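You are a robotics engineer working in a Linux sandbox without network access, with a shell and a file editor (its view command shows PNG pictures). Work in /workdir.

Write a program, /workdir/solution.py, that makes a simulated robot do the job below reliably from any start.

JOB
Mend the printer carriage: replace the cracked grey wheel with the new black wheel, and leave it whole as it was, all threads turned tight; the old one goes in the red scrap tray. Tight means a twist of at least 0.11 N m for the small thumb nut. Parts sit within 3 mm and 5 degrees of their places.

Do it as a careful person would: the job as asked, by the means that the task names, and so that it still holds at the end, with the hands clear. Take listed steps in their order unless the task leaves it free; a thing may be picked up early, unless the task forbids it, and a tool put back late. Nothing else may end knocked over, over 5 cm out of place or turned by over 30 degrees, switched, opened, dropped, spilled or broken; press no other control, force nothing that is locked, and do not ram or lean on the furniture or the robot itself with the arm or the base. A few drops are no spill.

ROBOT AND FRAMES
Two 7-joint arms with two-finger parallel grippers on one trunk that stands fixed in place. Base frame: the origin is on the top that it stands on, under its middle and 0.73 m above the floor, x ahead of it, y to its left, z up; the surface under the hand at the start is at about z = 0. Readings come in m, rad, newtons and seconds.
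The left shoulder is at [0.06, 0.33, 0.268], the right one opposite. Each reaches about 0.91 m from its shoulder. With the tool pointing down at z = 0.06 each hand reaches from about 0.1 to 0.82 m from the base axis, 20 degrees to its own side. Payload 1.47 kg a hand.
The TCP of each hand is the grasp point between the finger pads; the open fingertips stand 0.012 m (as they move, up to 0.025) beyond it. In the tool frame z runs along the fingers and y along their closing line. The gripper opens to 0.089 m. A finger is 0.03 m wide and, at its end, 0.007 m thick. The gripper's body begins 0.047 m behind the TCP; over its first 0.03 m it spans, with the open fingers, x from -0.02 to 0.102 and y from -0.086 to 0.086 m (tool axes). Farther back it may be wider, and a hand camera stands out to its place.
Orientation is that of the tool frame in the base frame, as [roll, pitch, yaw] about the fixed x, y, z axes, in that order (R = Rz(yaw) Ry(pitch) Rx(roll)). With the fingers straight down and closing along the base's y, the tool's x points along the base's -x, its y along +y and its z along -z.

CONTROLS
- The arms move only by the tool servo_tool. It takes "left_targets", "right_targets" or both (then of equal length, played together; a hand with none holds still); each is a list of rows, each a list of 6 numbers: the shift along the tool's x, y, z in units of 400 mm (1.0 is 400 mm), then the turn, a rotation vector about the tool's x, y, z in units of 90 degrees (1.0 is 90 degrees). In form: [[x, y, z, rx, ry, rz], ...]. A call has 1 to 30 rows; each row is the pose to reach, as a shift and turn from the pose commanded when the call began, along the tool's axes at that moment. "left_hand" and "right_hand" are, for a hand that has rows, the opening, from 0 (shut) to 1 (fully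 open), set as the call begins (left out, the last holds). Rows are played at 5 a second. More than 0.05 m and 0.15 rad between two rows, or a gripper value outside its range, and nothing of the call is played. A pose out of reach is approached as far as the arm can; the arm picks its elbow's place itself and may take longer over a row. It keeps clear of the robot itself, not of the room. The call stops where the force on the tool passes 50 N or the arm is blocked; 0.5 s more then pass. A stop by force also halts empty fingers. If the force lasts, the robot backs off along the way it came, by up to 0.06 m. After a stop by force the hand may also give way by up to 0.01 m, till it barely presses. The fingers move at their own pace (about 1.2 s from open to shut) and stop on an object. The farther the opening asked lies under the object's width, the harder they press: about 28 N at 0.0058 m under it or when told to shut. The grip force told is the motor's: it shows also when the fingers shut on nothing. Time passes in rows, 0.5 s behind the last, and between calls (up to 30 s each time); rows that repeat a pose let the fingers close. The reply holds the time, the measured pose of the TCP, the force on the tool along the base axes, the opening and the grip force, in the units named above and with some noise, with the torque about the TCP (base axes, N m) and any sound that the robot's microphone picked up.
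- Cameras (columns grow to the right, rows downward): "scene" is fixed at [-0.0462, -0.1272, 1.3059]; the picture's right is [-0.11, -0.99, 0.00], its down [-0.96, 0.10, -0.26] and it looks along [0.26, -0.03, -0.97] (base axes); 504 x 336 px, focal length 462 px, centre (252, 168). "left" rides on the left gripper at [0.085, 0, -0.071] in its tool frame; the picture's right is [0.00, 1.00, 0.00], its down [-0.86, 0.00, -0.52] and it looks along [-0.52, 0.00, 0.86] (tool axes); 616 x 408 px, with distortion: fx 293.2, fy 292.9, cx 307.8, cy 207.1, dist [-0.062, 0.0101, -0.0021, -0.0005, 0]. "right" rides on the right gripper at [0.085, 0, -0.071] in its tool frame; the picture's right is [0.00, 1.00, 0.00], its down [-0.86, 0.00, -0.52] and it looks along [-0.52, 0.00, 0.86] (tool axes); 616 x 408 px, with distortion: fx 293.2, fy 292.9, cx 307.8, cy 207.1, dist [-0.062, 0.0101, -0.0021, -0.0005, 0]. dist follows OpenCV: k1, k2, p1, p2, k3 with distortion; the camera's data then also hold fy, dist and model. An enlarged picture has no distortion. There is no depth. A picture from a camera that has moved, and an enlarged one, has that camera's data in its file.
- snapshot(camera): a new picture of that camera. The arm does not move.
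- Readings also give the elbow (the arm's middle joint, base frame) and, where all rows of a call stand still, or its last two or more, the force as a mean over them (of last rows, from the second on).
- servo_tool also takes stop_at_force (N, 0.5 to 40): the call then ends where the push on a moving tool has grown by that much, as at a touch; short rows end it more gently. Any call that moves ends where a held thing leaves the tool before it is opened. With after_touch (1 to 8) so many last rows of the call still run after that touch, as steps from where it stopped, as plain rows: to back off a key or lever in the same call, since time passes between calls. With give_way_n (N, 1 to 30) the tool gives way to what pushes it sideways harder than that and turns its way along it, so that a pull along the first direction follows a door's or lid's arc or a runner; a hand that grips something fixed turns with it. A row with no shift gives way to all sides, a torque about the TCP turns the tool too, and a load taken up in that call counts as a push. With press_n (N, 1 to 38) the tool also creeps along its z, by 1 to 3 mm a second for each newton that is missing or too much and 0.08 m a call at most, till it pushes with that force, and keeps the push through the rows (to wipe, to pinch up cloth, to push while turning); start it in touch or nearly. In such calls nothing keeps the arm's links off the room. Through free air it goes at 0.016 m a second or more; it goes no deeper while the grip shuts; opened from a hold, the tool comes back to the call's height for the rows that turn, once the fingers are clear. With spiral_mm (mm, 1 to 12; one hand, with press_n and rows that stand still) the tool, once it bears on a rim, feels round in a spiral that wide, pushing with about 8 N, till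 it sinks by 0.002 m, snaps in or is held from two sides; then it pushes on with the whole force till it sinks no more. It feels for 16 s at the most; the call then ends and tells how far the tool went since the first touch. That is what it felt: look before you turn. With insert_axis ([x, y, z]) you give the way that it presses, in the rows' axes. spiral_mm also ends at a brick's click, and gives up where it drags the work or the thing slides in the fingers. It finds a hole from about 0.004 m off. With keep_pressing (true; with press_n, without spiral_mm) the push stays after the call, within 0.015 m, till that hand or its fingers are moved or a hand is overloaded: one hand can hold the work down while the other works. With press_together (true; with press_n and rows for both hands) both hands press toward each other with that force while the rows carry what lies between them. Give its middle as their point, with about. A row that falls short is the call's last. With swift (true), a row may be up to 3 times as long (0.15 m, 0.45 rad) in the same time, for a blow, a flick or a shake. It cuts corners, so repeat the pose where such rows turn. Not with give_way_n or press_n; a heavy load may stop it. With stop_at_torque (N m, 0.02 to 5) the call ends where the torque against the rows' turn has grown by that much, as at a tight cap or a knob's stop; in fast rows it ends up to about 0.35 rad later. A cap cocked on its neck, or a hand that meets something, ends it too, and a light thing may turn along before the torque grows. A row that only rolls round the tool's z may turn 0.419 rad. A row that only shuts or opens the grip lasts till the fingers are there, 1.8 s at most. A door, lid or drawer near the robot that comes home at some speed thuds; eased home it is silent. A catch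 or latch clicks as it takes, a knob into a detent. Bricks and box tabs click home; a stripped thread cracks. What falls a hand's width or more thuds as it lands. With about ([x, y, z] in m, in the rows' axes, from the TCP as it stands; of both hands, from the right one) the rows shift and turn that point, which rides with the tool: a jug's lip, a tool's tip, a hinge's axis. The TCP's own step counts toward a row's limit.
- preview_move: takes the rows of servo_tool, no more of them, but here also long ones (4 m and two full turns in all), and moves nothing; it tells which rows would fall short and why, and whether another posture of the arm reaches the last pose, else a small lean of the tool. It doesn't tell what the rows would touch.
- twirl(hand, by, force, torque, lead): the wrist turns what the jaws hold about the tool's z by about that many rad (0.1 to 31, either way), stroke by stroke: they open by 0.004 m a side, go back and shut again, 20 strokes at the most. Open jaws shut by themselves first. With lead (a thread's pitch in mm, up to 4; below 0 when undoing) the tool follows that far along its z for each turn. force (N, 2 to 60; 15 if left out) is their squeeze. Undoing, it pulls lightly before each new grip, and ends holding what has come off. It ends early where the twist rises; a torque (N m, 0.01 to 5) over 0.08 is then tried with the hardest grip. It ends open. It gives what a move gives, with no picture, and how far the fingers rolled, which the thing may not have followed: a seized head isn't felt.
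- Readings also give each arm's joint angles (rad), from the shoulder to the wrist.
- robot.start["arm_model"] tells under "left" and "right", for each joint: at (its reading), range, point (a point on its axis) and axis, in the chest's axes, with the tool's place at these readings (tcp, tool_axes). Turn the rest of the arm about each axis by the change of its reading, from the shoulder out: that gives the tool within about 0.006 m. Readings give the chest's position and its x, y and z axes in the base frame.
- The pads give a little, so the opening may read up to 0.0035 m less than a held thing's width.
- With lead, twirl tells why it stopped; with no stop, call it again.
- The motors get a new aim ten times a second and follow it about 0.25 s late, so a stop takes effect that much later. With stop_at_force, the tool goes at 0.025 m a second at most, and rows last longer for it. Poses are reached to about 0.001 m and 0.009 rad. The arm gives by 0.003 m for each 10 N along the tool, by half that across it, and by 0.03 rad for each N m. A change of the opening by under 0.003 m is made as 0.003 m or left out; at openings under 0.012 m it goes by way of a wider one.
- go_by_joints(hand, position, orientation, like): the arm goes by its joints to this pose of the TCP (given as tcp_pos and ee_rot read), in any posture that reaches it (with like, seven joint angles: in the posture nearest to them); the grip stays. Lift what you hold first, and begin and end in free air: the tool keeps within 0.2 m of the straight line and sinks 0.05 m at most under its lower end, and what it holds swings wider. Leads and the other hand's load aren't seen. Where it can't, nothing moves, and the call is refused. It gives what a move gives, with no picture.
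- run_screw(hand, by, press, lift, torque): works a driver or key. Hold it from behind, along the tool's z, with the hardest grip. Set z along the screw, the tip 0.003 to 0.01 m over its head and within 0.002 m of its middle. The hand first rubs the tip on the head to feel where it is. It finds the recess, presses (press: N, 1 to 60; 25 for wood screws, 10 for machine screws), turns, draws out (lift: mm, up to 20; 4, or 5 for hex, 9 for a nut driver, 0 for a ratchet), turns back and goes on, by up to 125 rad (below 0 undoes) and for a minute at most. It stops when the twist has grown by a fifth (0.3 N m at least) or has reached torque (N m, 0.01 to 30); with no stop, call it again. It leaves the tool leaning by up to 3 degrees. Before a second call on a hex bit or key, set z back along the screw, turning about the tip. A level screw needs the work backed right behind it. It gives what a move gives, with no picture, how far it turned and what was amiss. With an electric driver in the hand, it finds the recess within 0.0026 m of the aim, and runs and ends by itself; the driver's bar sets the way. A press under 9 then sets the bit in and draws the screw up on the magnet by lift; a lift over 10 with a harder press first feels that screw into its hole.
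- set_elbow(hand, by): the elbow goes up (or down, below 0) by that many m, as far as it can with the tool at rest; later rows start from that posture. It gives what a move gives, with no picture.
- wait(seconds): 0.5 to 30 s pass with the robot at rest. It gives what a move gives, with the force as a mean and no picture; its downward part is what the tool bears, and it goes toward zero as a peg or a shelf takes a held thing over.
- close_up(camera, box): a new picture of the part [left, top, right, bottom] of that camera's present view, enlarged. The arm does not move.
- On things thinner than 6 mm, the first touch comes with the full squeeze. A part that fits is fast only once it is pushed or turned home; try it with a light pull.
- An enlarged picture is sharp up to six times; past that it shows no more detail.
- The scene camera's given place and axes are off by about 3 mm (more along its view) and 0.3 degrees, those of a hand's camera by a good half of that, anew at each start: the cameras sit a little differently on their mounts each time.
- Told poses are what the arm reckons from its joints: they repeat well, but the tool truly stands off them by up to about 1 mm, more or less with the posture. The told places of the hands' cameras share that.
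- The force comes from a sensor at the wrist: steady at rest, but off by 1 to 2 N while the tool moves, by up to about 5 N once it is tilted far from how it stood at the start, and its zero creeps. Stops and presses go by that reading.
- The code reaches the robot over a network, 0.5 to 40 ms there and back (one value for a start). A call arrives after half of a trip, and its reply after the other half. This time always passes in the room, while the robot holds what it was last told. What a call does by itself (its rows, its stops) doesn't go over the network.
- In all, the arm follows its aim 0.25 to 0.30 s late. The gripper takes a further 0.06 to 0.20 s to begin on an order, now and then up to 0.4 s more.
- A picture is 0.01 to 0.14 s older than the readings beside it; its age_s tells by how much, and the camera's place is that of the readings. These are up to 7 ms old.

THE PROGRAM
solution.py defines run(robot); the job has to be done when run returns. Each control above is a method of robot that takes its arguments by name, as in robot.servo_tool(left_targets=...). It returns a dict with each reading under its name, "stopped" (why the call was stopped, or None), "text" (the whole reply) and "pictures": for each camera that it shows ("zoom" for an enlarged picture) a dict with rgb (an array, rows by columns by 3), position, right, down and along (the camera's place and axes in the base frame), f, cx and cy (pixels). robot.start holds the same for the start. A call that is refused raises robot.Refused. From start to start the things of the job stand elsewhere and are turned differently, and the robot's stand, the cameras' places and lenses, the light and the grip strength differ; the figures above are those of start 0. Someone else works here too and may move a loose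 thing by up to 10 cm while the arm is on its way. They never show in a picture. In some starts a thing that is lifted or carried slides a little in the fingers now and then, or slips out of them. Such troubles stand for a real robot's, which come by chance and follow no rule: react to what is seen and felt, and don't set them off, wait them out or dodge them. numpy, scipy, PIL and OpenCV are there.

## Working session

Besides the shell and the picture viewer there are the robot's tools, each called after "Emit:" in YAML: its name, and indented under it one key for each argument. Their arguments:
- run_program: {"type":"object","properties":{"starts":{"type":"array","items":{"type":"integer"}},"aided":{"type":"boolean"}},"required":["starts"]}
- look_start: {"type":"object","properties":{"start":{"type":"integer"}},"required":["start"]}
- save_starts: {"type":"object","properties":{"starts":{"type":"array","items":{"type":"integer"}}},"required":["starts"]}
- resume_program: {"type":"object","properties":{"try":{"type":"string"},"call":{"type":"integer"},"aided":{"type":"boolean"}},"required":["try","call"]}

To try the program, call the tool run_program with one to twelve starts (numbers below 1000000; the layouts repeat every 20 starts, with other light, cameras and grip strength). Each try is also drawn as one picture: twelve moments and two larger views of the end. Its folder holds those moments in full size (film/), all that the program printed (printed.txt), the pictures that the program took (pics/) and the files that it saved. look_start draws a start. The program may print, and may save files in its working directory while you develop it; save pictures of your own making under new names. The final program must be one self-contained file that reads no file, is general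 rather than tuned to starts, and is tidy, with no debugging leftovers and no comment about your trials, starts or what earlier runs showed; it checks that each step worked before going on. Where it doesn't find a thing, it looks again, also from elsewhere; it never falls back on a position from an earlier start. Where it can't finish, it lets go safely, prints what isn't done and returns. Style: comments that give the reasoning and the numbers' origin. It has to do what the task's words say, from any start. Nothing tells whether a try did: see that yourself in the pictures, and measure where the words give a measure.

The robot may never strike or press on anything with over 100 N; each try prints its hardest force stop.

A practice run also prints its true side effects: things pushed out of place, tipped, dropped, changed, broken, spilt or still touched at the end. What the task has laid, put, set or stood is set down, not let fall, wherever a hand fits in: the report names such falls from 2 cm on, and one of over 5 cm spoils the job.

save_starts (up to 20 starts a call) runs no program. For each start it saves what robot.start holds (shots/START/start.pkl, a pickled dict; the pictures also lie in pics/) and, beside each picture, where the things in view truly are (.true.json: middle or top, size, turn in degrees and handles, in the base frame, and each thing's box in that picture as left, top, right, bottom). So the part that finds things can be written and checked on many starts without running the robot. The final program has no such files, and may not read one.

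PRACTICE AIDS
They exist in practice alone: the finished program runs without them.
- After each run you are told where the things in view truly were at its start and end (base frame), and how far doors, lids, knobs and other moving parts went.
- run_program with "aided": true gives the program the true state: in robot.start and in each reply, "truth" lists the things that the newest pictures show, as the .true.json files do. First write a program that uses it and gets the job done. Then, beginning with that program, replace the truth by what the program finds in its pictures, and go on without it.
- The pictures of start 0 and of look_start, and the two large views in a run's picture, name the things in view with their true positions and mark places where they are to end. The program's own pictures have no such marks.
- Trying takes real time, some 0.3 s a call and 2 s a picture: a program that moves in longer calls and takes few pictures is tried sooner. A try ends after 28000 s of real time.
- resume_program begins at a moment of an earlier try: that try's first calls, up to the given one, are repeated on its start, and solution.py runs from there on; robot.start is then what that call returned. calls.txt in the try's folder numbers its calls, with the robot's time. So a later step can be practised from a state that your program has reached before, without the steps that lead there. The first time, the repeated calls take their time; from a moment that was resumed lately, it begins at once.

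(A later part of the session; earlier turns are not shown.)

```bash
cd /workdir; cat src/g_arm.py src/h_plan.py
```

```text
# ----------------------------------------------------------------------------
# An arm with its hand and camera
# ----------------------------------------------------------------------------

ROLL_LIMIT = 2.8  # joint 7 ends at 3.05 rad, and the arm swings its elbow before it gets there
LEAST_GAP = 0.004
SQUEEZE = 0.006   # an opening this far under a thing's width gives the full 28 N
CARRY_Z = 0.145   # with the TCP this high, a held part passes 0.02 m over the nuts
HIGH_Z = 0.36     # and from here, a move by the joints that sinks 0.05 m still clears the leaflets


class Stuck(Exception):
    """A step can't be done as planned."""


class Arm:
    def __init__(self, robot, name, readings):
        self.robot, self.name, self.readings = robot, name, readings  # both arms share the readings
        self.kinematics = Kinematics(robot.start, name)
        self.side = 1 if name == "left" else -1
        self.rest_joints = self.kinematics.inverse(at((0.33, 0.49 * self.side), HIGH_Z), tool_frame(self.side * np.pi / 2))
        self.other = self.room = None
        self.load = self.grasp = None  # the thing it holds, and that thing's origin and axes in the tool frame
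        self.mount_error, self.table_z, self.calibrated = np.zeros(6), 0.0, False
        self.lens = View(robot.start["pictures"][name], self.position, self.frame, ())
        self.aim = self.position, self.frame  # the commanded pose, which rows count from

    position = property(lambda self: np.array(self.readings[self.name + "_tcp_pos"], float))
    frame = property(lambda self: Rotation.from_euler("xyz", self.readings[self.name + "_ee_rot"]).as_matrix())
    joints = property(lambda self: np.array(self.readings[self.name + "_joint angles"], float))
    width = property(lambda self: float(self.readings[self.name + "_width"]))

    def call(self, control, **arguments):
        try:
            reply = getattr(self.robot, control)(**arguments)
        except self.robot.Refused as refusal:
            raise Stuck(f"the robot refused a move: {refusal}") from None
        self.readings.update(reply)
        return reply

    def aimed(self, position, frame, stopped):
        """Keeps track of the commanded pose.

        The joints move in steps, which scatter the tool by 0.3 mm round its aim; making up for each reading would
        double that. So a reading only pulls the reckoned aim a little, unless it is far off or the call was stopped.
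        """
        shift, turn = self.position - position, Rotation.from_matrix(self.frame @ frame.T).as_rotvec()
        share = 1.0 if stopped or np.linalg.norm(shift) > 0.0015 or np.linalg.norm(turn) > 0.02 else 0.3
        self.aim = position + share * shift, rot(share * turn) @ frame

    # ---- camera

    def view(self, picture, past_load):
        hiders = list(hand_shape(round(self.width, 3))[0][:6])
        if self.load and past_load:
            origin, axes = self.grasp
            for corners in (origin + self.load.corners() @ axes.T).reshape(-1, 8, 3):
                hiders.append((corners.min(0) - 0.002, corners.max(0) + 0.002))
        return View(picture, self.position, self.frame, hiders).mounted(self.mount_error)

    def snapshot(self):
        return self.view(self.call("snapshot", camera=self.name)["pictures"][self.name], True)

    def close_up(self, model, pose, margin, past_load=True):
        """An enlarged picture of where a model's outline should be, and `margin` m round it."""
        lens, local = self.lens, (placed(pose, model.outline[:, 0]) - self.position) @ self.frame
        points = lens.position + local @ lens.frame.T
        pixels, size = lens.project(points), np.array([lens.width, lens.height])
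        pad = margin * lens.focal[0] / np.linalg.norm(points - lens.origin, axis=1).min()
        # Past six times the picture gets no sharper.
        half = size / 2 * np.clip(((np.ptp(pixels, axis=0) + 2 * pad) / size).max(), 1 / 6, 1)
        middle = np.clip((pixels.min(0) + pixels.max(0)) / 2, half, size - half)
        box = [int(round(edge)) for edge in (*(middle - half), *(middle + half))]
        return self.view(self.call("close_up", camera=self.name, box=box)["pictures"]["zoom"], past_load)

    # ---- plain moves

    def rows(self, steps, width=None, **options):
        """Plays rows of (shift in m, turn in rad), in the tool's axes. Tells whether the call was stopped."""
        options[self.name + "_targets"] = (np.array(steps, float) / ([0.4] * 3 + [np.pi / 2] * 3)).tolist()
        if width is not None:
            options[self.name + "_hand"] = float(np.clip(width / FULL_OPEN, 0, 1))
        stopped, (position, frame) = bool(self.call("servo_tool", **options)["stopped"]), self.aim
        if np.any(steps):
            self.aimed(position + frame @ steps[-1][:3], frame @ rot(steps[-1][3:]), stopped)
        # A held thing keeps the jaws within 0.0035 m of its width; empty jaws go on to the opening asked.
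        if self.load and self.width < self.load.width - 0.0045:
            thing, self.load = self.load, None
            thing.last_seen = self.position[:2]
            raise Stuck(f"the {thing.name} slipped out of the fingers")
        return stopped

    def grip(self, width):
        self.rows([np.zeros(6)], width)

    def bearing(self):
        """The upward force on the tool, as a mean at rest."""
        self.rows([np.zeros(6)] * 3)
        return self.readings.get(self.name + "_mean force", self.readings[self.name + "_wrist_force"])[2]

    def follow(self, poses, width=None, **options):
        """Plays poses as rows, twenty to a call so that no call turns the tool by half a turn."""
        for first in range(0, len(poses), 20):
            position, frame = self.aim
            steps = [np.r_[(p - position) @ frame, Rotation.from_matrix(frame.T @ f).as_rotvec()]
                     for p, f in poses[first:first + 20]]
            if self.rows(steps, width, **options):
                return True
        return False

    def move(self, position, frame=None, width=None, step=0.03, **options):
        """A short straight move that has to go through."""
        frame = self.aim[1] if frame is None else frame
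        if self.follow(line(*self.aim, position, frame, step), width, **options):
            raise Stuck(f"the {self.name} hand met something")

    def shift(self, by, **options):
        self.move(self.aim[0] + by, **options)

    def settle(self, position, frame, width=None, **options):
        """Goes to a pose, and again if it is off by more than the joints' steps account for."""
        for _ in range(3):
            self.move(position, frame, width, **options)
            if np.linalg.norm(self.position - position) < 0.0008 and np.abs(self.frame - frame).max() < 0.009:
                return

    def feel_down(self, depth, force=4.0):
        """Goes down till it touches, and tells whether it did. At 6 mm a second, the late stop adds about 5 N."""
        here, frame = self.aim
        return self.follow(line(here, frame, here - depth * UP, frame, 0.0012), stop_at_force=force)

    def roll(self, angle, width=None, sink=0.0, lead=0.0, step=0.4, **options):
        """Sets the jaws, gives them 0.6 s, and rolls; the tool goes down by `sink` at once and by `lead` a rad."""
        angles = np.linspace(0, angle, int(np.ceil(abs(angle) / step)) + 1)[1:]
        waiting = [np.zeros(6)] * (0 if width is None else 3)
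        return self.rows(waiting + [[0, 0, sink + lead * a, 0, 0, a] for a in angles], width, **options)

    def twirl(self, by, force, torque):
        """Turns the nut between the jaws by one short stroke, with the hardest grip if it is stiff."""
        reply = self.call("twirl", hand=self.name, by=by, force=force, torque=torque, lead=float(np.copysign(1000 * PITCH, by)))
        self.aim = self.position, self.frame
        return reply["text"]

    def load_pose(self, grasp=None):
        origin, axes = grasp or self.grasp
        axes = self.frame @ axes
        lean = swing(UP, axes[:, 2])
        return np.r_[self.position + self.frame @ origin, lean[:2], yaw_of(rot(lean).T @ axes)]

    def carry(self, thing, pose):
        """Notes that the hand holds a thing, and how."""
        self.load, self.grasp = thing, grasp_of(pose, self.position, self.frame)
        thing.pose = thing.foot = None

    # ---- moves that are checked against the room

    def stance(self, joints=None, width=None):
        return Stance(self.kinematics, self.joints if joints is None else joints, self.width if width is None else width)

    def gap(self, joints, other, width=None, skip=()):
        stance = self.stance(joints, width)
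        return min(self.room.gap(stance, skip), stance.gap_to_arm(other))

    def clear_poses(self, poses, width, skip=(), rise=0.045):
        """The tool poses that are clear, also `rise` farther back, with the other arm at rest; roomy and near ones first."""
        found, other = [], self.other.stance(self.other.rest_joints)
        for position, frame in poses:
            low = self.kinematics.inverse(position, frame)
            high = None if low is None else self.kinematics.inverse(position - rise * frame[:, 2], frame, low)
            if high is None or max(abs(low[6]), abs(high[6])) > ROLL_LIMIT:
                continue
            gap = min(self.gap(joints, other, width, skip) for joints in (low, high))
            if gap >= LEAST_GAP:
                merit = min(gap, 0.02) - 0.001 * abs(high[6] - self.joints[6]) - 0.0005 * abs(high[6])
                found.append((merit, (position, frame)))
        return [pose for _, pose in sorted(found, key=lambda item: -item[0])]

    def path_gap(self, poses, joints, other, width, skip=()):
        least = np.inf
        for position, frame in poses:
            ahead = self.kinematics.inverse(position, frame, joints)
            if ahead is None or abs(ahead[6] - joints[6]) > 1.0 or abs(ahead[6]) > max(3.0, abs(joints[6]) + 0.02):
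                return -1.0
            joints, least = ahead, min(least, self.gap(ahead, other, width, skip))
            if least < 0:
                break
        return least

    def way_to(self, position, frame, width, skip):
        """Up, across and down: at the lowest level that keeps 0.012 m clear, else the clearest way, else None."""
        (here, facing), other, best = self.aim, self.other.stance(), (0.001, None)
        goal = self.kinematics.inverse(position, frame, self.joints)
        if goal is None or self.gap(goal, other, width, skip) < 0.001:
            return None
        # A way that begins or ends in a tight spot can't be asked to be any clearer than that.
        enough = min(0.012, *(self.gap(joints, other, width, skip) - 0.001 for joints in (self.joints, goal)))
        far = np.linalg.norm((position - here)[:2]) > 0.02
        low = max(here[2], position[2], CARRY_Z if far else 0.0)
        levels = [low] + [z for z in (0.2, 0.26, 0.34) if z > low + 0.01]
        for detour, level, long_way in itertools.product((False, True), levels, (False, True)):
            stops = [(here, facing), (at(here, level), facing), (at(position, level), frame), (position, frame)]
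            if detour:  # round the mast and the arm's own column, by way of the open middle
                stops.insert(2, (at((0.33, (here[1] + position[1]) / 2), level), facing))
            legs = [line(*a, *b, 0.035, long_way and b[1] is not a[1]) for a, b in zip(stops, stops[1:])
                    if np.linalg.norm(a[0] - b[0]) > 0.002 or a[1] is not b[1]]
            gap = self.path_gap(sum(legs, []), self.joints, other, width, skip)
            if gap > best[0]:
                best = (gap, legs)
                if gap >= enough:
                    break
        return best[1]

    def travel(self, goals, width=None, skip=()):
        """Goes to the first of the tool poses that has a clear way. Tells whether there was one."""
        width = None if self.load else width
        for position, frame in goals:
            if self.position[2] > 0.3 and np.linalg.norm((position - self.position)[:2]) > 0.15:
                # Over long ways the servo lets the elbow stray, so come in by the joints.
                over = self.kinematics.inverse(at(position, HIGH_Z), frame)
                self.jump([] if over is None else [[over]])
            legs = self.way_to(position, frame, max(self.width, width or 0), skip)
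            if legs is None:
                continue
            for leg in legs:
                careful = {"stop_at_force": 8} if leg[-1][0][2] < 0.12 else {}
                if self.follow(leg, width, **careful):
                    raise Stuck(f"the {self.name} hand met something on its way")
            return True
        return False

    def hover(self, xy, z, yaws=ALL_ROUND):
        """Goes where its camera looks down on a place: right over it if there is room, else beside it or higher."""
        def goals():
            for level, beside in itertools.product((z, (z + HIGH_Z) / 2, HIGH_Z), (0.0, 0.08, -0.05)):
                poses = [(at(xy, level) - beside * frame[:, 0], frame) for frame in map(tool_frame, yaws)]
                yield from self.clear_poses(poses, FULL_OPEN, rise=0.0)[:2]

        return self.travel(goals(), FULL_OPEN)

    def jump(self, ways):
        """Goes by the joints along the clearest of the ways (lists of joint angles). Tells whether one was clear."""
        other = self.other.stance()

        def clearance(way):
            return min(self.gap(a + (b - a) * k, other) for a, b in zip([self.joints, *way], way)
                       for k in np.linspace(0, 1, int(np.abs(b - a).max() / 0.08) + 2)[1:])

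        gaps = [min(clearance(way), 0.03) for way in ways]
        if max(gaps, default=0) < 0.002:
            return False
        for joints in ways[int(np.argmax(gaps))]:
            position, frame = self.kinematics.forward(joints)[:2]
            stopped = self.call("go_by_joints", hand=self.name, position=position.tolist(), like=joints.tolist(),
                                orientation=Rotation.from_matrix(frame).as_euler("xyz").tolist())["stopped"]
            self.aimed(position, frame, stopped)
            if stopped:
                raise Stuck(f"the {self.name} arm met something on its way")
        return True

    def stops_above(self, joints):
        """Lists of postures that may lie between a low posture and the rest posture."""
        position, frame = self.kinematics.forward(joints)[:2]
        lifted = [self.kinematics.inverse(at(position, z) - back * frame[:, 2], frame, joints)
                  for z in (0.2, 0.33) for back in (0.0, 0.06) if z > position[2]]
        lifted = [[j] for j in lifted if j is not None and abs(j[6] - joints[6]) < 1.0]
        middle = self.kinematics.inverse(at((0.33, 0.2 * self.side), HIGH_Z + 0.05), tool_frame(self.side * np.pi / 2))
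        return lifted + [[]] + [stops + [middle] for stops in lifted + [[]]]

    def rest(self):
        """Goes to its own side, high up. Tells whether it is there."""
        if np.abs(self.joints - self.rest_joints).max() < 0.15:
            return True
        return self.jump([stops + [self.rest_joints] for stops in self.stops_above(self.joints)])


def swing(a, b):
    """The shortest turn from one direction to another."""
    axis = np.cross(a, b)
    return axis * np.arctan2(np.linalg.norm(axis), a @ b) / max(np.linalg.norm(axis), 1e-9)


def line(position, frame, to_position, to_frame, step, long_way=False):
    """Poses along a straight move, `step` m and 0.13 rad apart at most; `long_way` rolls the other way round."""
    lean = swing(frame[:, 2], to_frame[:, 2])
    roll = yaw_of((rot(lean) @ frame).T @ to_frame)
    if long_way:
        roll -= np.copysign(2 * np.pi, roll)
    count = max(np.linalg.norm(to_position - position) / step, np.hypot(np.linalg.norm(lean), roll) / 0.13, 1)
    return [(position + (to_position - position) * k, rot(lean * k) @ frame @ rot_z(roll * k))
            for k in np.linspace(0, 1, int(np.ceil(count)) + 1)[1:]]

# ----------------------------------------------------------------------------
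# Who holds, who turns, and from where
# ----------------------------------------------------------------------------

GRIP_RISE = TIP_ABOVE + tip_length(2 * NUT_RADIUS)  # the TCP over the underside of a nut that it holds
NUT_OPEN = 0.032
ROLLS = np.linspace(-ROLL_LIMIT, ROLL_LIMIT, 39)
WRENCH_ROLL = 0.6  # a nut goes from snug to tight in 0.2 rad, so three times that is room enough


def rolled_stances(kinematics, place, seed=None):
    """The arm gripping a nut over a place, at each of the ROLLS of its last joint, in the order of tightening."""
    joints = kinematics.inverse(at(place, NUT_SEAT + GRIP_RISE), tool_frame(0), seed)
    if joints is None:
        return []
    return [Stance(kinematics, np.r_[joints[:6], kinematics.roll_sense * roll], NUT_OPEN) for roll in ROLLS]


def free_stroke(gaps):
    """The first and the last of the ROLLS in the longest stretch that keeps 0.01 m clear."""
    labels, count = ndimage.label(np.array(gaps) > 0.01)
    if not count:
        return 0, 0
    return tuple(np.flatnonzero(labels == np.argmax(np.bincount(labels)[1:]) + 1)[[0, -1]])


def hold_pose(pose, side, slope):
    """Where a hand pinches the deck's edges from one of its four sides, sloping down toward it, camera below.

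    That way all of the hand stays behind its fingertips, and the other hand gets at every nut.
    """
    inward = rot_z(side * np.pi / 2)[:2, 0]
    depth, width = abs(inward) @ DECK_HALF, 2 * abs(inward[::-1]) @ DECK_HALF
    # The pads' upper corners overlap the deck by 0.012 m, at its height.
    ahead = tip_length(width) * np.cos(slope) + 0.015 * np.sin(slope)
    below = tip_length(width) * np.sin(slope) - 0.015 * np.cos(slope)
    position = placed(pose, at(DECK_MIDDLE - inward * (depth - 0.012 + ahead), DECK_Z + 0.001 + below))
    return position, tool_frame(pose[5] + side * np.pi / 2 + np.pi, slope - np.pi / 2), width


def backed_off(position, frame):
    return position - 0.035 * frame[:, 2] + 0.02 * UP


def holding_stances(arm, carriage, pose):
    """(side, slope, stance, joints before it, clearance) for the postures in which an arm can hold the carriage."""
    room, kinematics = arm.room, arm.kinematics
    for side, slope in itertools.product(range(4), np.radians([42, 48])):
        position, frame, _ = hold_pose(pose, side, slope)
        if room.gap_to(position + hand_shape(FULL_OPEN)[1] @ frame.T, [carriage]).min() < LEAST_GAP:
            continue
        tried = []
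        for swivel, flip in itertools.product((0.0, -0.8, 0.8), (0.0, -2.0, 2.0)):
            seed = kinematics.upright(position - 0.25 * frame[:, 2]) + [-swivel, 0, swivel, 0, flip, 0, 0]
            joints = kinematics.inverse(position, frame, seed)
            if joints is None or any(np.abs(joints - known).max() < 0.25 for known in tried):
                continue
            tried.append(joints)
            before = kinematics.inverse(backed_off(position, frame), frame, joints)
            # With joint 6 near 0, joints 5 and 7 line up, and small moves would swing the wrist about.
            if before is None or np.abs([joints[[4, 6]], before[[4, 6]]]).max() > ROLL_LIMIT or joints[5] < 0.25:
                continue
            stance = Stance(kinematics, joints, FULL_OPEN)
            gap = min(room.gap(stance, [carriage]), room.gap(Stance(kinematics, before, FULL_OPEN), [carriage]))
            if gap >= LEAST_GAP:
                yield side, slope, stance, before, gap


def plan_holds(worker, carriage, pose):
    """The ways for one arm to wrench each nut of the carriage at this pose while the other arm holds it."""
    holds = list(holding_stances(worker.other, carriage, pose))
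    over = [rolled_stances(worker.kinematics, placed(pose, at(xy, 0))) for xy in STUDS] if holds else [[]]
    if not all(over):
        return []
    alone = [[worker.room.gap(stance, [carriage]) for stance in row] for row in over]
    stroke = min(np.diff(ROLLS[list(free_stroke(row))])[0] for row in alone)
    window, plans = int(round(WRENCH_ROLL / (ROLLS[1] - ROLLS[0]))) + 1, []
    for side, slope, held, before, gap in holds if stroke > 1.5 else []:
        yaws = []
        # The links are only roughly known, and the arms pick their elbows' places, so keep the two well apart.
        links = min((cdist(row[0].centres, held.centres) - row[0].radii[:, None] - held.radii).min() for row in over)
        for row, free in zip(over, alone):
            if min(gap, links - 0.015) < LEAST_GAP:
                break
            # The turning hand's camera has to point away from the holding hand.
            gaps = [min(g, s.gap_to_arm(held)) if s.frame[:, 0] @ held.frame[:, 2] > 0 else -1 for s, g in zip(row, free)]
            worst = ndimage.minimum_filter1d(np.array(gaps, float), window, mode="constant", cval=-1)
            best = np.argmax(np.minimum(worst, 0.03) - 0.0005 * np.abs(ROLLS))
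            gap = min(gap, worst[best])
            yaws.append(yaw_of(row[best].frame) - pose[5])
        if len(yaws) == 3 and gap >= LEAST_GAP:
            merit = min(gap, 0.01) + 0.001 * stroke + 0.03 * min(links, 0.1)
            plans.append(SimpleNamespace(worker=worker, side=side, slope=slope, before=before, yaws=yaws, gap=gap, merit=merit))
    return plans


def nearby_poses(pose):
    """Other poses for the carriage, those that take the least shifting first, and the open middle before the sides."""
    middle = placed(pose, at(DECK_MIDDLE, 0))
    for distance in (0.0, 0.045, 0.09, 0.14):
        places = [middle + distance * rot_z(angle)[:, 0] for angle in np.arange(8 if distance else 1) * np.pi / 4]
        for place in sorted(places, key=lambda p: np.hypot(p[0] - 0.32, p[1])):
            for turn in (0.0, 0.44, -0.44)[0 if distance else 1:]:
                yield upright_pose(place - rot_z(pose[5] + turn) @ at(DECK_MIDDLE, 0), pose[2], pose[5] + turn)
```

```bash
cd /workdir; cat src/i_bench.py
```

```text
# ----------------------------------------------------------------------------
# The bench: what is where, and how a hand gets to it
# ----------------------------------------------------------------------------

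SEEN = 0.5  # share of an outline that has to lie on edges; shadows and glare take some of it


def disc(radius, height):
    return [((-radius, -radius, 0), (radius, radius, height))]


def tray_blocks():
    (x, y), z, wall = TRAY_HALF, TRAY_HEIGHT, 0.003
    return [((-x, -y, 0), (x, y, 0)), ((-x, -y, 0), (wall - x, y, z)), ((x - wall, -y, 0), (x, y, z)),
            ((-x, -y, 0), (x, wall - y, z)), ((-x, y - wall, 0), (x, y, z))]


class Bench:
    def __init__(self, robot):
        readings = dict(robot.start)
        left, right = self.arms = [Arm(robot, name, readings) for name in ("left", "right")]
        left.other, right.other, self.arm = right, left, right  # self.arm is the one at work
        self.feet = np.array([arm.kinematics.foot for arm in self.arms])
        # The carriage is pinched by its deck, between the nozzle and the two wheels that stand flush with its edges.
        self.carriage = Thing("carriage", "carriage", [((-0.040, -0.040, 0), (0.040, 0.055, 0.096))],
                              width=2 * DECK_HALF[0], pinch=(0, 0.006, DECK_Z - 0.004))
        self.tray = Thing("scrap tray", "tray", tray_blocks())
        # The plate is pinched by the T's stem, with the fingers just short of its bar.
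        self.plate = Thing("back plate", "plate", [((-0.0085, -0.0085, 0), (0.0085, 0.0345, PLATE_HEIGHT)),
                                                   ((-0.037, 0.0345, 0), (0.037, 0.0515, PLATE_HEIGHT))],
                           Model(plate_outlines()), PLATE_WIDTH, (0, 0.016, TIP_ABOVE), PLATE_SEAT)
        self.nuts = [Thing(f"thumb nut {stud + 1}", "nut", disc(NUT_RADIUS, NUT_HEIGHT), Model(nut_outlines()),
                           2 * NUT_RADIUS, seat=NUT_SEAT, stud=stud) for stud in range(3)]
        self.old, self.new = (Thing(kind, kind, disc(WHEEL_RADIUS, WHEEL_HEIGHT), Model(wheel_outlines()),
                                    2 * WHEEL_RADIUS, seat=WHEEL_SEAT) for kind in ("grey wheel", "black wheel"))
        for part in (self.old, self.plate, *self.nuts):
            part.foot = part.seat
        self.things = [self.carriage, self.tray, self.new, self.old, self.plate, *self.nuts]
        self.boards, self.surveys = [], 0
        self.set_room(np.zeros(MAP_SHAPE[:2]))

    def set_room(self, heights):
        self.room = self.arms[0].room = self.arms[1].room = Room(heights, self.things)

    def employ(self, arm):
        """Makes an arm the one at work, with the other one out of its way."""
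        if not arm.other.rest() and not (arm.rest() and arm.other.rest()):
            raise Stuck(f"the {arm.other.name} arm can't get out of the way")
        self.arm = arm

    def missing(self):
        return [thing for thing in self.things
                if thing.pose is None and thing.foot is None and not any(arm.load is thing for arm in self.arms)]

    def on_stud(self, part, foot=None):
        """A part's pose on the carriage."""
        pose = self.carriage.pose
        return np.r_[placed(pose, at(STUDS[part.stud], part.foot if foot is None else foot)), pose[3:]]

    # ---- seeing

    def carriage_models(self):
        """Its outline with the parts that are on it; then also with the missing ones, which may have fallen back on."""
        for fallen in [[]] + [[part] for part in self.missing() if part.seat and part.last_seen is not None]:
            feet = {part: part.seat if part in fallen else part.foot for part in self.things}
            wheels = [stud != self.old.stud or bool(feet[self.old] or feet[self.new]) for stud in range(3)]
            yield carriage_model(wheels, bool(feet[self.plate]), [feet[nut] for nut in self.nuts])

    def see(self, thing, guess):
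        """Looks for a thing up to 0.012 m from a pose, and sets or clears its pose. Returns the picture."""
        arm, thing.pose, thing.last_seen = self.arm, None, guess[:2]
        if thing is self.tray:  # it has no sharp edges, and there is room to spare in it
            view = arm.snapshot()
            thing.pose = next((pose for score, pose in likely_places("tray", [view], self.boards)
                               if score > 0.35 and same_place(pose, guess, 0.04, np.inf)), None)
            return view
        models = [thing.model]
        if thing is self.carriage:
            models, guess = list(self.carriage_models()), upright_pose(guess, arm.table_z, guess[5])
        view, turn = arm.close_up(models[0], guess, 0.016), 0.0 if thing.round else 0.3
        fits = [(*fit(view, model, guess, (0.01, 0.01, 0, 0, 0, turn), 0.012, turn), model) for model in models]
        pose, support, thing.model = max(fits, key=lambda item: item[1])
        if support > SEEN:
            thing.pose = pose
        return view

    def see_on_stud(self, part):
        """Looks whether a part is on its stud, and how high. The carriage has to be in view."""
        view = self.arm.close_up(part.model, self.on_stud(part, part.seat), 0.012)
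        fits = [fit(view, part.model, self.on_stud(part, part.seat + up), (0.0001, 0.0001, 0.003, 0, 0, 0))
                for up in np.arange(0, 0.006, 0.001)]
        pose, support = max(fits, key=lambda item: item[1])
        part.foot = pose[2] - self.carriage.pose[2] if support > SEEN else None

    def see_in_hand(self):
        """Finds how the load sits in the fingers now: it can only have slid along the pads and turned between them."""
        arm, part = self.arm, self.arm.load
        guess, (origin, axes) = arm.load_pose(), arm.grasp
        view, pinch = arm.close_up(part.model, guess, 0.008, past_load=False), origin + axes @ part.pinch
        free, best = (0.003, 0.003, 0.001, 0.05, 0.05, 0.0 if part.round else 0.02), (guess, 0.0)
        for lean, drop in itertools.product((0.0, 0.15, -0.15, 0.3, -0.3), (0.0, 0.003, 0.006)):
            turn = rot([0, lean, 0])
            trial = arm.load_pose((pinch + turn @ (origin - pinch) + [0, 0, drop], turn @ axes))
            best = max(best, fit(view, part.model, trial, free, 0.004), key=lambda item: item[1])
            if best[1] > 0.8:
                break
        if best[1] > SEEN:
            arm.carry(part, best[0])
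        return best[1] > SEEN

    # ---- finding

    def hover(self, xy, z, yaws=ALL_ROUND):
        """Brings a camera over a place: that of the arm at work if it gets there."""
        for arm in (self.arm, self.arm.other):
            self.employ(arm)
            if arm.hover(xy, z, yaws):
                return True
        return False

    def try_places(self, thing, views):
        """Takes a close look at the likeliest places of a thing in some pictures, till it is found."""
        kind = "open carriage" if thing is self.carriage and self.plate.foot is None else thing.kind
        others = [other for other in self.things if other.pose is not None and other is not self.tray]
        places = [pose for _, pose in likely_places(kind, views, self.boards)
                  if not on_robot(pose[None, :2], self.feet, 0.07)[0]
                  and all(other.gap_to(at(pose, 0.005)[None])[0] > 0 for other in others)]
        for pose in places[:6]:
            if self.tray.pose is not None and self.tray.gap_to(pose[None, :3])[0] < 0.001:
                pose[2] = TRAY_FLOOR
            if self.hover(pose, 0.2):
                self.see(thing, pose)
                if thing.pose is not None:
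                    return
        thing.last_seen = places[0][:2] if places else None

    def survey(self):
        """Each hand takes a row of pictures over its half of the bench; each survey takes another row."""
        x, sweeps = (0.33, 0.40, 0.27)[self.surveys % 3], []
        self.surveys += 1
        for arm in self.arms:
            self.employ(arm)
            if not arm.rest():
                raise Stuck(f"the {arm.name} arm can't get to its side of the bench")
            sweeps.append([])
            for y in np.linspace(0.49, 0.04, 8):
                arm.move(at((x, y * arm.side), HIGH_Z), tool_frame(arm.side * np.pi / 2), step=0.04)
                sweeps[-1].append(arm.snapshot())
        views, points = sweeps[0] + sweeps[1], raised_points(sweeps, self.feet)
        self.boards = leaning_boards(points)
        self.set_room(height_map(views, points, self.boards, self.feet, self.things))
        for thing in self.missing():
            self.try_places(thing, views)
        self.set_room(height_map(views, points, self.boards, self.feet, self.things))

    def find(self, thing):
        """Finds a thing that has been moved or dropped: on its stud, round where it last was, then anywhere."""
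        arm = self.arm
        if thing in self.missing() and thing.seat and thing.last_seen is not None:
            self.look_at_carriage()
            if np.linalg.norm(self.on_stud(thing, 0)[:2] - thing.last_seen) < 0.03:
                self.see_on_stud(thing)
        if thing in self.missing() and thing.last_seen is not None:
            near, views = thing.last_seen, []
            for quarter in range(3):  # from three sides, since the fingers and the carriage hide some of the table
                yaws = yaw_of(self.arm.frame) + (np.radians([100, -100, 60, -60]) if quarter else ALL_ROUND)
                if self.hover(near, 0.3, yaws):
                    views.append(self.arm.snapshot())
            if views:
                self.try_places(thing, views)
        for _ in range(2):
            if thing in self.missing():
                self.survey()
        self.employ(arm)
        if thing in self.missing():
            raise Stuck(f"the {thing.name} is nowhere to be seen")

    # ---- getting there

    def approach(self, thing, poses, width):
        """Looks at a thing from near the first of poses() that has a clear way; returns that tool pose, corrected.

        If the thing isn't where it was, it is found again, and the poses are worked out anew.
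        """
        for _ in range(4):
            self.find(thing) if thing.pose is None else None
            arm, planned = self.arm, thing.pose
            for position, frame in poses():
                spots = [position - 0.06 * frame[:, 2]]
                if thing in (self.carriage, self.tray):  # big things have to lie clear of the fingers in the picture
                    middle = placed(planned, at(DECK_MIDDLE * (thing is self.carriage), 0))
                    spots = [at(middle - beside * frame[:, 0], z) for z in (0.17, 0.21) for beside in (0.03, 0.0)]
                if arm.travel([(spot, frame) for spot in spots], width):
                    break
            else:
                raise Stuck(f"the {arm.name} hand can't get at the {thing.name}")
            self.see(thing, planned)
            if thing is self.tray and thing.pose is not None:
                thing.pose[5] = planned[5] + wrap(2 * (thing.pose[5] - planned[5])) / 2  # its two ends are alike
            if thing.pose is not None and same_place(thing.pose, planned, 0.006, 0.12):
                return tool_pose(thing.pose, grasp_of(planned, position, frame))
        raise Stuck(f"the {thing.name} doesn't stay where it is seen")

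    def look_at_carriage(self):
        def poses():
            middle = placed(self.carriage.pose, at(DECK_MIDDLE, 0.17))
            return self.arm.clear_poses([(middle, tool_frame(yaw)) for yaw in ALL_ROUND], self.arm.width, rise=0.0)

        self.approach(self.carriage, poses, self.arm.width)

    def come_down(self, position, frame, thing, back=0.04):
        """To a pose at a thing: by a checked way to `back` behind it, and then along the fingers, gently."""
        arm, behind = self.arm, position - back * frame[:, 2]
        if not arm.travel([(behind, frame)], skip=[thing]):
            raise Stuck(f"the {arm.name} hand has no clear way down to the {thing.name}")
        arm.move(position - min(back, 0.004) * frame[:, 2], frame, stop_at_force=8)
        arm.settle(position, frame, stop_at_force=8)

    def calibrate(self):
        """Finds how the working arm's camera sits on its mount, from looks at the carriage at four rolls."""
        arm, carriage = self.arm, self.carriage
        if arm.calibrated:
            return
        self.look_at_carriage()
        middle, first = placed(carriage.pose, at(DECK_MIDDLE, 0)), carriage.pose
        stances = rolled_stances(arm.kinematics, middle, arm.joints)
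        views, poses = [], []
        # Two of the looks are from higher up and steeper, which tells a shift of the camera from a turn.
        for index, z, beside in ((3, 0.21, 0.07), (3, 0.15, 0), (13, 0.15, 0), (25, 0.15, 0), (35, 0.15, 0), (35, 0.21, 0.07)):
            frames = [stances[k].frame for k in (index, index + 3 * np.sign(19 - index))] if stances else []
            if arm.travel([(at(middle, z + up) - beside * f[:, 0], f) for up in (0, 0.05) for f in frames], FULL_OPEN):
                views.append(self.see(carriage, carriage.pose))
                if carriage.pose is None or not same_place(carriage.pose, first, 0.01, 0.04):
                    raise Stuck("the carriage was moved")
                poses.append(carriage.pose)
        if len(views) < 3:
            raise Stuck(f"the {arm.name} hand has no room to look at the carriage from all sides")
        arm.mount_error, pose = calibrate(views, carriage.model, poses)
        arm.table_z, arm.calibrated = pose[2], True
        self.see(carriage, pose)
```

```bash
cd /workdir; sed -n 1,270p src/j_job.py
```

```text
# ----------------------------------------------------------------------------
# The job. Each step begins from the state that the bench is in, so a step that failed can be run again.
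# ----------------------------------------------------------------------------

TILTS = np.radians([15, -15, 25, -25, 35, -35])
RUN_GRIP, RUN_OPEN = 0.020, 0.028  # short jaw moves for running a nut; they still squeeze it with 20 N
TIGHT = 0.165  # N m: half as much again as the 0.11 asked for


class Job(Bench):
    def __init__(self, robot):
        super().__init__(robot)
        self.worker = None   # the arm that takes the carriage apart
        self.holding = None  # the plan by which the other arm is at the carriage
        self.home = None     # where the carriage stood before it was touched
        self.loose, self.tight = [], []

    def steps(self):
        """(what it is for, how it is done), in the order of the leaflet's assembly, backward and then forward."""
        steps = [("find the carriage, the new wheel and the tray", self.find_all), ("break the nuts loose", self.loosen)]
        steps += [(f"take off the {part.name}", functools.partial(self.take_off, part)) for part in (*self.nuts, self.plate)]
        steps += [("tell the cracked wheel from the others", self.pick_out_old), ("scrap the cracked wheel", self.scrap)]
        steps += [(f"put on the {part.name}", functools.partial(self.put_on, part)) for part in (self.new, self.plate, *self.nuts)]
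        return steps + [("turn the nuts tight", self.tighten), ("put the carriage back in its place", self.go_home),
                        ("see that the cracked wheel is in the tray", self.scrap)]

    def find_all(self):
        for arm in self.arms:
            arm.move(at(arm.position, max(arm.position[2], HIGH_Z)))
        for _ in range(3):
            self.survey()
            if not self.missing():
                return
        raise Stuck(f"the {self.missing()[0].name} is nowhere to be seen")

    # ---- picking up and setting down

    def grasps(self, arm, thing, pose, sides=(1, -1), tilt=0.0):
        """The clear tool poses for taking a thing at a pose; its neighbours on the carriage leave room all round."""
        poses = [tool_pose(p, thing.grasp(side, tilt)) for p in thing.spun(pose) for side in sides[:1 if thing.round else 2]]
        return arm.clear_poses(poses, thing.opening, [thing, self.carriage] if pose[2] > 0.04 else [thing])

    def grab(self, thing, pose):
        arm = self.arm
        arm.grip(thing.width - SQUEEZE)
        if not -0.004 < arm.width - thing.width < 0.003:
            raise Stuck(f"the fingers didn't shut on the {thing.name}")
        # The jaws have drawn it to their middle.
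        origin, axes = grasp_of(pose, arm.position, arm.frame)
        arm.carry(thing, arm.load_pose((origin - [0, (origin + axes @ thing.pinch)[1], 0], axes)))

    def pick_up(self, thing, sides=(1, -1), tilts=(0.0,)):
        def poses():
            return (pose for tilt in tilts for pose in self.grasps(self.arm, thing, thing.pose, sides, tilt))

        position, frame = self.approach(thing, poses, thing.opening)
        self.come_down(position, frame, thing, 0.035)
        self.grab(thing, thing.pose)
        self.arm.move(position + 0.01 * UP - 0.03 * frame[:, 2])

    def fetch(self, thing, arm, sides=(1, -1)):
        """Gets a thing from the table into an arm's upright hand; by way of a better place if it lies awkwardly."""
        self.find(thing)
        if thing.pose is not None and not self.grasps(arm, thing, thing.pose, sides):
            for tilt, helper in itertools.product((0.0, *TILTS), (arm, arm.other)):
                if self.grasps(helper, thing, thing.pose, tilt=tilt):
                    self.employ(helper)
                    self.pick_up(thing, tilts=(tilt, 0.0, *TILTS))
                    self.park(arm, sides)
                    break
        self.employ(arm)
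        if thing.pose is not None:
            self.pick_up(thing, sides)

    def set_down(self, xy, level, thing=None):
        """Lowers the load, level, till it bears on what is at this height; lets go, and draws back."""
        arm, part = self.arm, self.arm.load
        margin = 0.004 if self.see_in_hand() else 0.015
        position, frame = tool_pose(upright_pose(xy, level + margin, arm.load_pose()[5]), arm.grasp)
        arm.move(position, frame, stop_at_force=6)
        if not arm.feel_down(margin + 0.005):
            raise Stuck(f"there is nothing to bear the {part.name}")
        pose, arm.load = arm.load_pose(), None
        part.pose = upright_pose(pose, np.clip(pose[2], level - 0.0015, level + 0.0015), pose[5])
        arm.grip(part.opening)
        arm.shift(-0.04 * arm.frame[:, 2])

    def park(self, taker=None, sides=(1, -1)):
        """Sets the load down on bare table near the carriage, where `taker` can pick it up again."""
        arm, part = self.arm, self.arm.load
        middle = (part.corners().min(0) + part.corners().max(0)) / 2 * [1, 1, 0]
        radius = np.linalg.norm((part.corners() - middle)[:, :2], axis=1).max()
        spots = np.array([(x, y, 0.008) for x in np.arange(0.12, 0.6, 0.02) for y in np.arange(-0.44, 0.45, 0.02)])
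        # The open fingers reach 0.032 m from their middle, and need to pass by the neighbours.
        spots = spots[(self.room.gap_to(spots) > radius + 0.032) & ~on_robot(spots[:, :2], self.feet, radius + 0.12)]
        near = arm.position if self.carriage.pose is None else self.carriage.pose
        spots = spots[np.argsort(np.linalg.norm(spots[:, :2] - near[:2], axis=1) + 0.3 * np.abs(spots[:, 0] - 0.3))]

        def goals():
            for spot in spots[:60]:
                poses = [upright_pose(spot - rot_z(yaw) @ middle, 0.0, yaw) for yaw in ALL_ROUND]
                for position, frame in arm.clear_poses([tool_pose(p, arm.grasp) for p in poses], part.opening)[:3]:
                    pose = upright_pose(position + frame @ arm.grasp[0], 0.0, yaw_of(frame @ arm.grasp[1]))
                    if self.grasps(taker or arm, part, pose, sides):
                        yield position + 0.035 * UP, frame

        if not arm.travel(goals()):
            raise Stuck(f"there is no free place for the {part.name}")
        self.set_down(arm.load_pose(), 0.0)

    # ---- the carriage as a whole

    def carrier_for(self, target):
        """(arm, side of the grasp) that can carry the carriage straight to a pose, or None."""
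        carriage, start = self.carriage, self.carriage.pose
        way = [start + np.r_[(target - start)[:5], wrap(target[5] - start[5])] * k for k in np.linspace(0, 1, 6)]
        shell = np.array(list(itertools.product(*(np.linspace(a, b, 5) for a, b in zip(*carriage.blocks[0])))))
        gaps = [self.room.gap_to(placed(pose, shell), [carriage]).min() for pose in way]
        if min(gaps) < min(0.01, gaps[0], gaps[-1]) - 0.002 or on_robot(target[None, :2], self.feet, 0.1)[0] and gaps[-1] < 0.01:
            return None
        for arm, side in itertools.product((self.arm, self.arm.other), (1, -1)):
            poses = [tool_pose(pose, carriage.grasp(side)) for pose in way]
            if len(arm.clear_poses(poses, FULL_OPEN, [carriage], 0.07)) == len(poses):
                rolls = [arm.kinematics.inverse(*pose)[6] for pose in poses]
                if np.ptp(rolls) < np.pi:
                    return arm, side
        return None

    def shift(self, target, arm, side):
        """Carries the carriage to a pose, 0.003 m over the table."""
        carriage, before = self.carriage, self.carriage.pose
        self.employ(arm)
        self.calibrate()
        position, frame = self.approach(carriage, lambda: [tool_pose(carriage.pose, carriage.grasp(side))], FULL_OPEN)
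        if not same_place(carriage.pose, before, 0.015, 0.15):
            raise Stuck("the carriage was moved")
        self.home = carriage.pose if self.home is None else self.home
        self.come_down(position, frame, carriage, 0.06)
        self.grab(carriage, carriage.pose)
        arm.move(position + 0.004 * UP)
        position, frame = tool_pose(upright_pose(target, arm.table_z + 0.004, target[5]), arm.grasp)
        arm.move(position, frame, step=0.01, stop_at_force=8)
        self.let_go()

    def go_home(self):
        self.find(self.carriage)
        if not same_place(self.carriage.pose, self.home, 0.015, 0.2):
            carrier = self.carrier_for(self.home)
            if carrier is None:
                raise Stuck("the way back is not clear")
            self.shift(self.home, *carrier)
            self.look_at_carriage()
            if not same_place(self.carriage.pose, self.home, 0.015, 0.2):
                raise Stuck("the carriage didn't get there")

    def plans(self, pose):
        """Plans for holding the carriage at a pose. An arm that also gets at the wheel and the tray is the better worker."""
        plans = []
        for arm in self.arms:
            bonus = 0.002 * arm.calibrated + 0.002 * sum(
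                arm.kinematics.inverse(at(thing.pose, GRIP_RISE), tool_frame(0)) is not None
                for thing in (self.new, self.tray) if thing.pose is not None)
            plans += [(plan.merit + bonus, plan) for plan in plan_holds(arm, self.carriage, pose)]
        return [plan for _, plan in sorted(plans, key=lambda item: -item[0])]

    def make_room(self):
        """Shifts the carriage to the nearest pose at which both hands get at it, with room to spare."""
        for pose in nearby_poses(self.carriage.pose):
            clear = self.room.gap_to(placed(pose, self.carriage.corners()), [self.carriage]).min() > 0.015
            carrier = self.carrier_for(pose) if clear else None
            if carrier and any(plan.gap > 0.007 for plan in self.plans(pose)):
                return self.shift(pose, *carrier)
        raise Stuck("there is no place where both hands get at the carriage")

    def hold(self):
        """One hand pinches the deck: alone, the carriage spins at 0.05 N m, well under what a tight nut takes."""
        self.look_at_carriage()
        plans = self.plans(self.carriage.pose)
        if not plans:
            self.make_room()
            self.look_at_carriage()
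            plans = self.plans(self.carriage.pose)
        planned = self.carriage.pose
        for plan in plans:
            worker, holder = plan.worker, plan.worker.other
            self.employ(worker)
            self.calibrate()
            holder.grip(FULL_OPEN)
            if worker.rest() and holder.jump([stops[::-1] + [plan.before] for stops in holder.stops_above(plan.before)]):
                break
        else:
            raise Stuck("no hand has a clear way to hold the carriage")
        self.holding, self.worker = plan, worker
        self.over_nut(self.nuts[0], 0.0)
        if not same_place(self.carriage.pose, planned, 0.008, 0.08):
            raise Stuck("the carriage was moved")
        self.home = self.carriage.pose if self.home is None else self.home
        position, frame, width = hold_pose(self.carriage.pose, plan.side, plan.slope)
        holder.settle(backed_off(position, frame), frame, stop_at_force=8)
        holder.settle(position, frame, stop_at_force=6)
        holder.grip(width - SQUEEZE)
        if not -0.004 < holder.width - width < 0.003:
            raise Stuck("the fingers didn't shut on the deck")

    def let_go(self):
        """Brings the hands clear: empty jaws open and draw back, and a hand at the deck goes to rest."""
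        arm = self.arm
        if arm.load is self.carriage:
            arm.feel_down(0.008)
            pose, arm.load = arm.load_pose(), None
            self.carriage.pose = upright_pose(pose, arm.table_z, pose[5])
        if arm.position[2] < CARRY_Z - 0.01:
            if not arm.load and arm.width < FULL_OPEN - 0.002:
                arm.grip(arm.width + 0.012 if arm.width > 0.04 else max(arm.width, 0.034))
            arm.shift(-0.02 * arm.frame[:, 2])
            arm.move(at(arm.position, max(arm.position[2], CARRY_Z)))
        if self.holding:
            holder = self.holding.worker.other
            if not holder.other.rest():
                holder.other.move(at(holder.other.position, 0.3))
            holder.grip(FULL_OPEN)
            holder.move(*holder.kinematics.forward(self.holding.before)[:2], step=0.012)
            self.holding = None
            self.employ(holder.other)

    # ---- nuts

    def over_nut(self, nut, roll):
        """The pose for wrenching a nut, `roll` from the middle of the room that the holding hand leaves."""
        def poses():
            yaw = self.carriage.pose[5] + self.holding.yaws[nut.stud] - roll
            return [(self.on_stud(nut)[:3] + GRIP_RISE * UP, tool_frame(yaw))]

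        return self.approach(self.carriage, poses, NUT_OPEN)

    def loosen(self):
        self.hold()
        for nut in (nut for nut in self.nuts if nut not in self.loose):
            position, frame = self.over_nut(nut, WRENCH_ROLL / 2)
            self.come_down(position, frame, self.carriage)
            for _ in range(4):
                self.arm.twirl(-0.5, 60, 0.5)
                self.arm.settle(position, frame, NUT_OPEN)
                # The fingers may have slipped round a nut that stayed tight; a loose one turns with 0.02 N m.
                self.arm.grip(RUN_GRIP)
                stiff = self.arm.roll(-0.5, step=0.1, stop_at_torque=0.06)
                self.arm.grip(NUT_OPEN)
                if not stiff:
                    self.loose.append(nut)
                    break
                self.arm.settle(position, frame)
            else:
                raise Stuck(f"the {nut.name} doesn't come loose")
        self.let_go()

    def tighten(self):
        self.hold()
        for nut in (nut for nut in self.nuts if nut not in self.tight):
            position, frame = self.over_nut(nut, -WRENCH_ROLL / 2)
            self.come_down(position, frame, self.carriage)
            for _ in range(16):  # over a turn, in case the running ended early
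                if "rose to the torque asked for" in self.arm.twirl(0.5, 15, TIGHT):
                    self.tight.append(nut)
                    break
                self.arm.settle(position, frame, NUT_OPEN)
            else:
                raise Stuck(f"the {nut.name} doesn't get tight")
        self.let_go()
```

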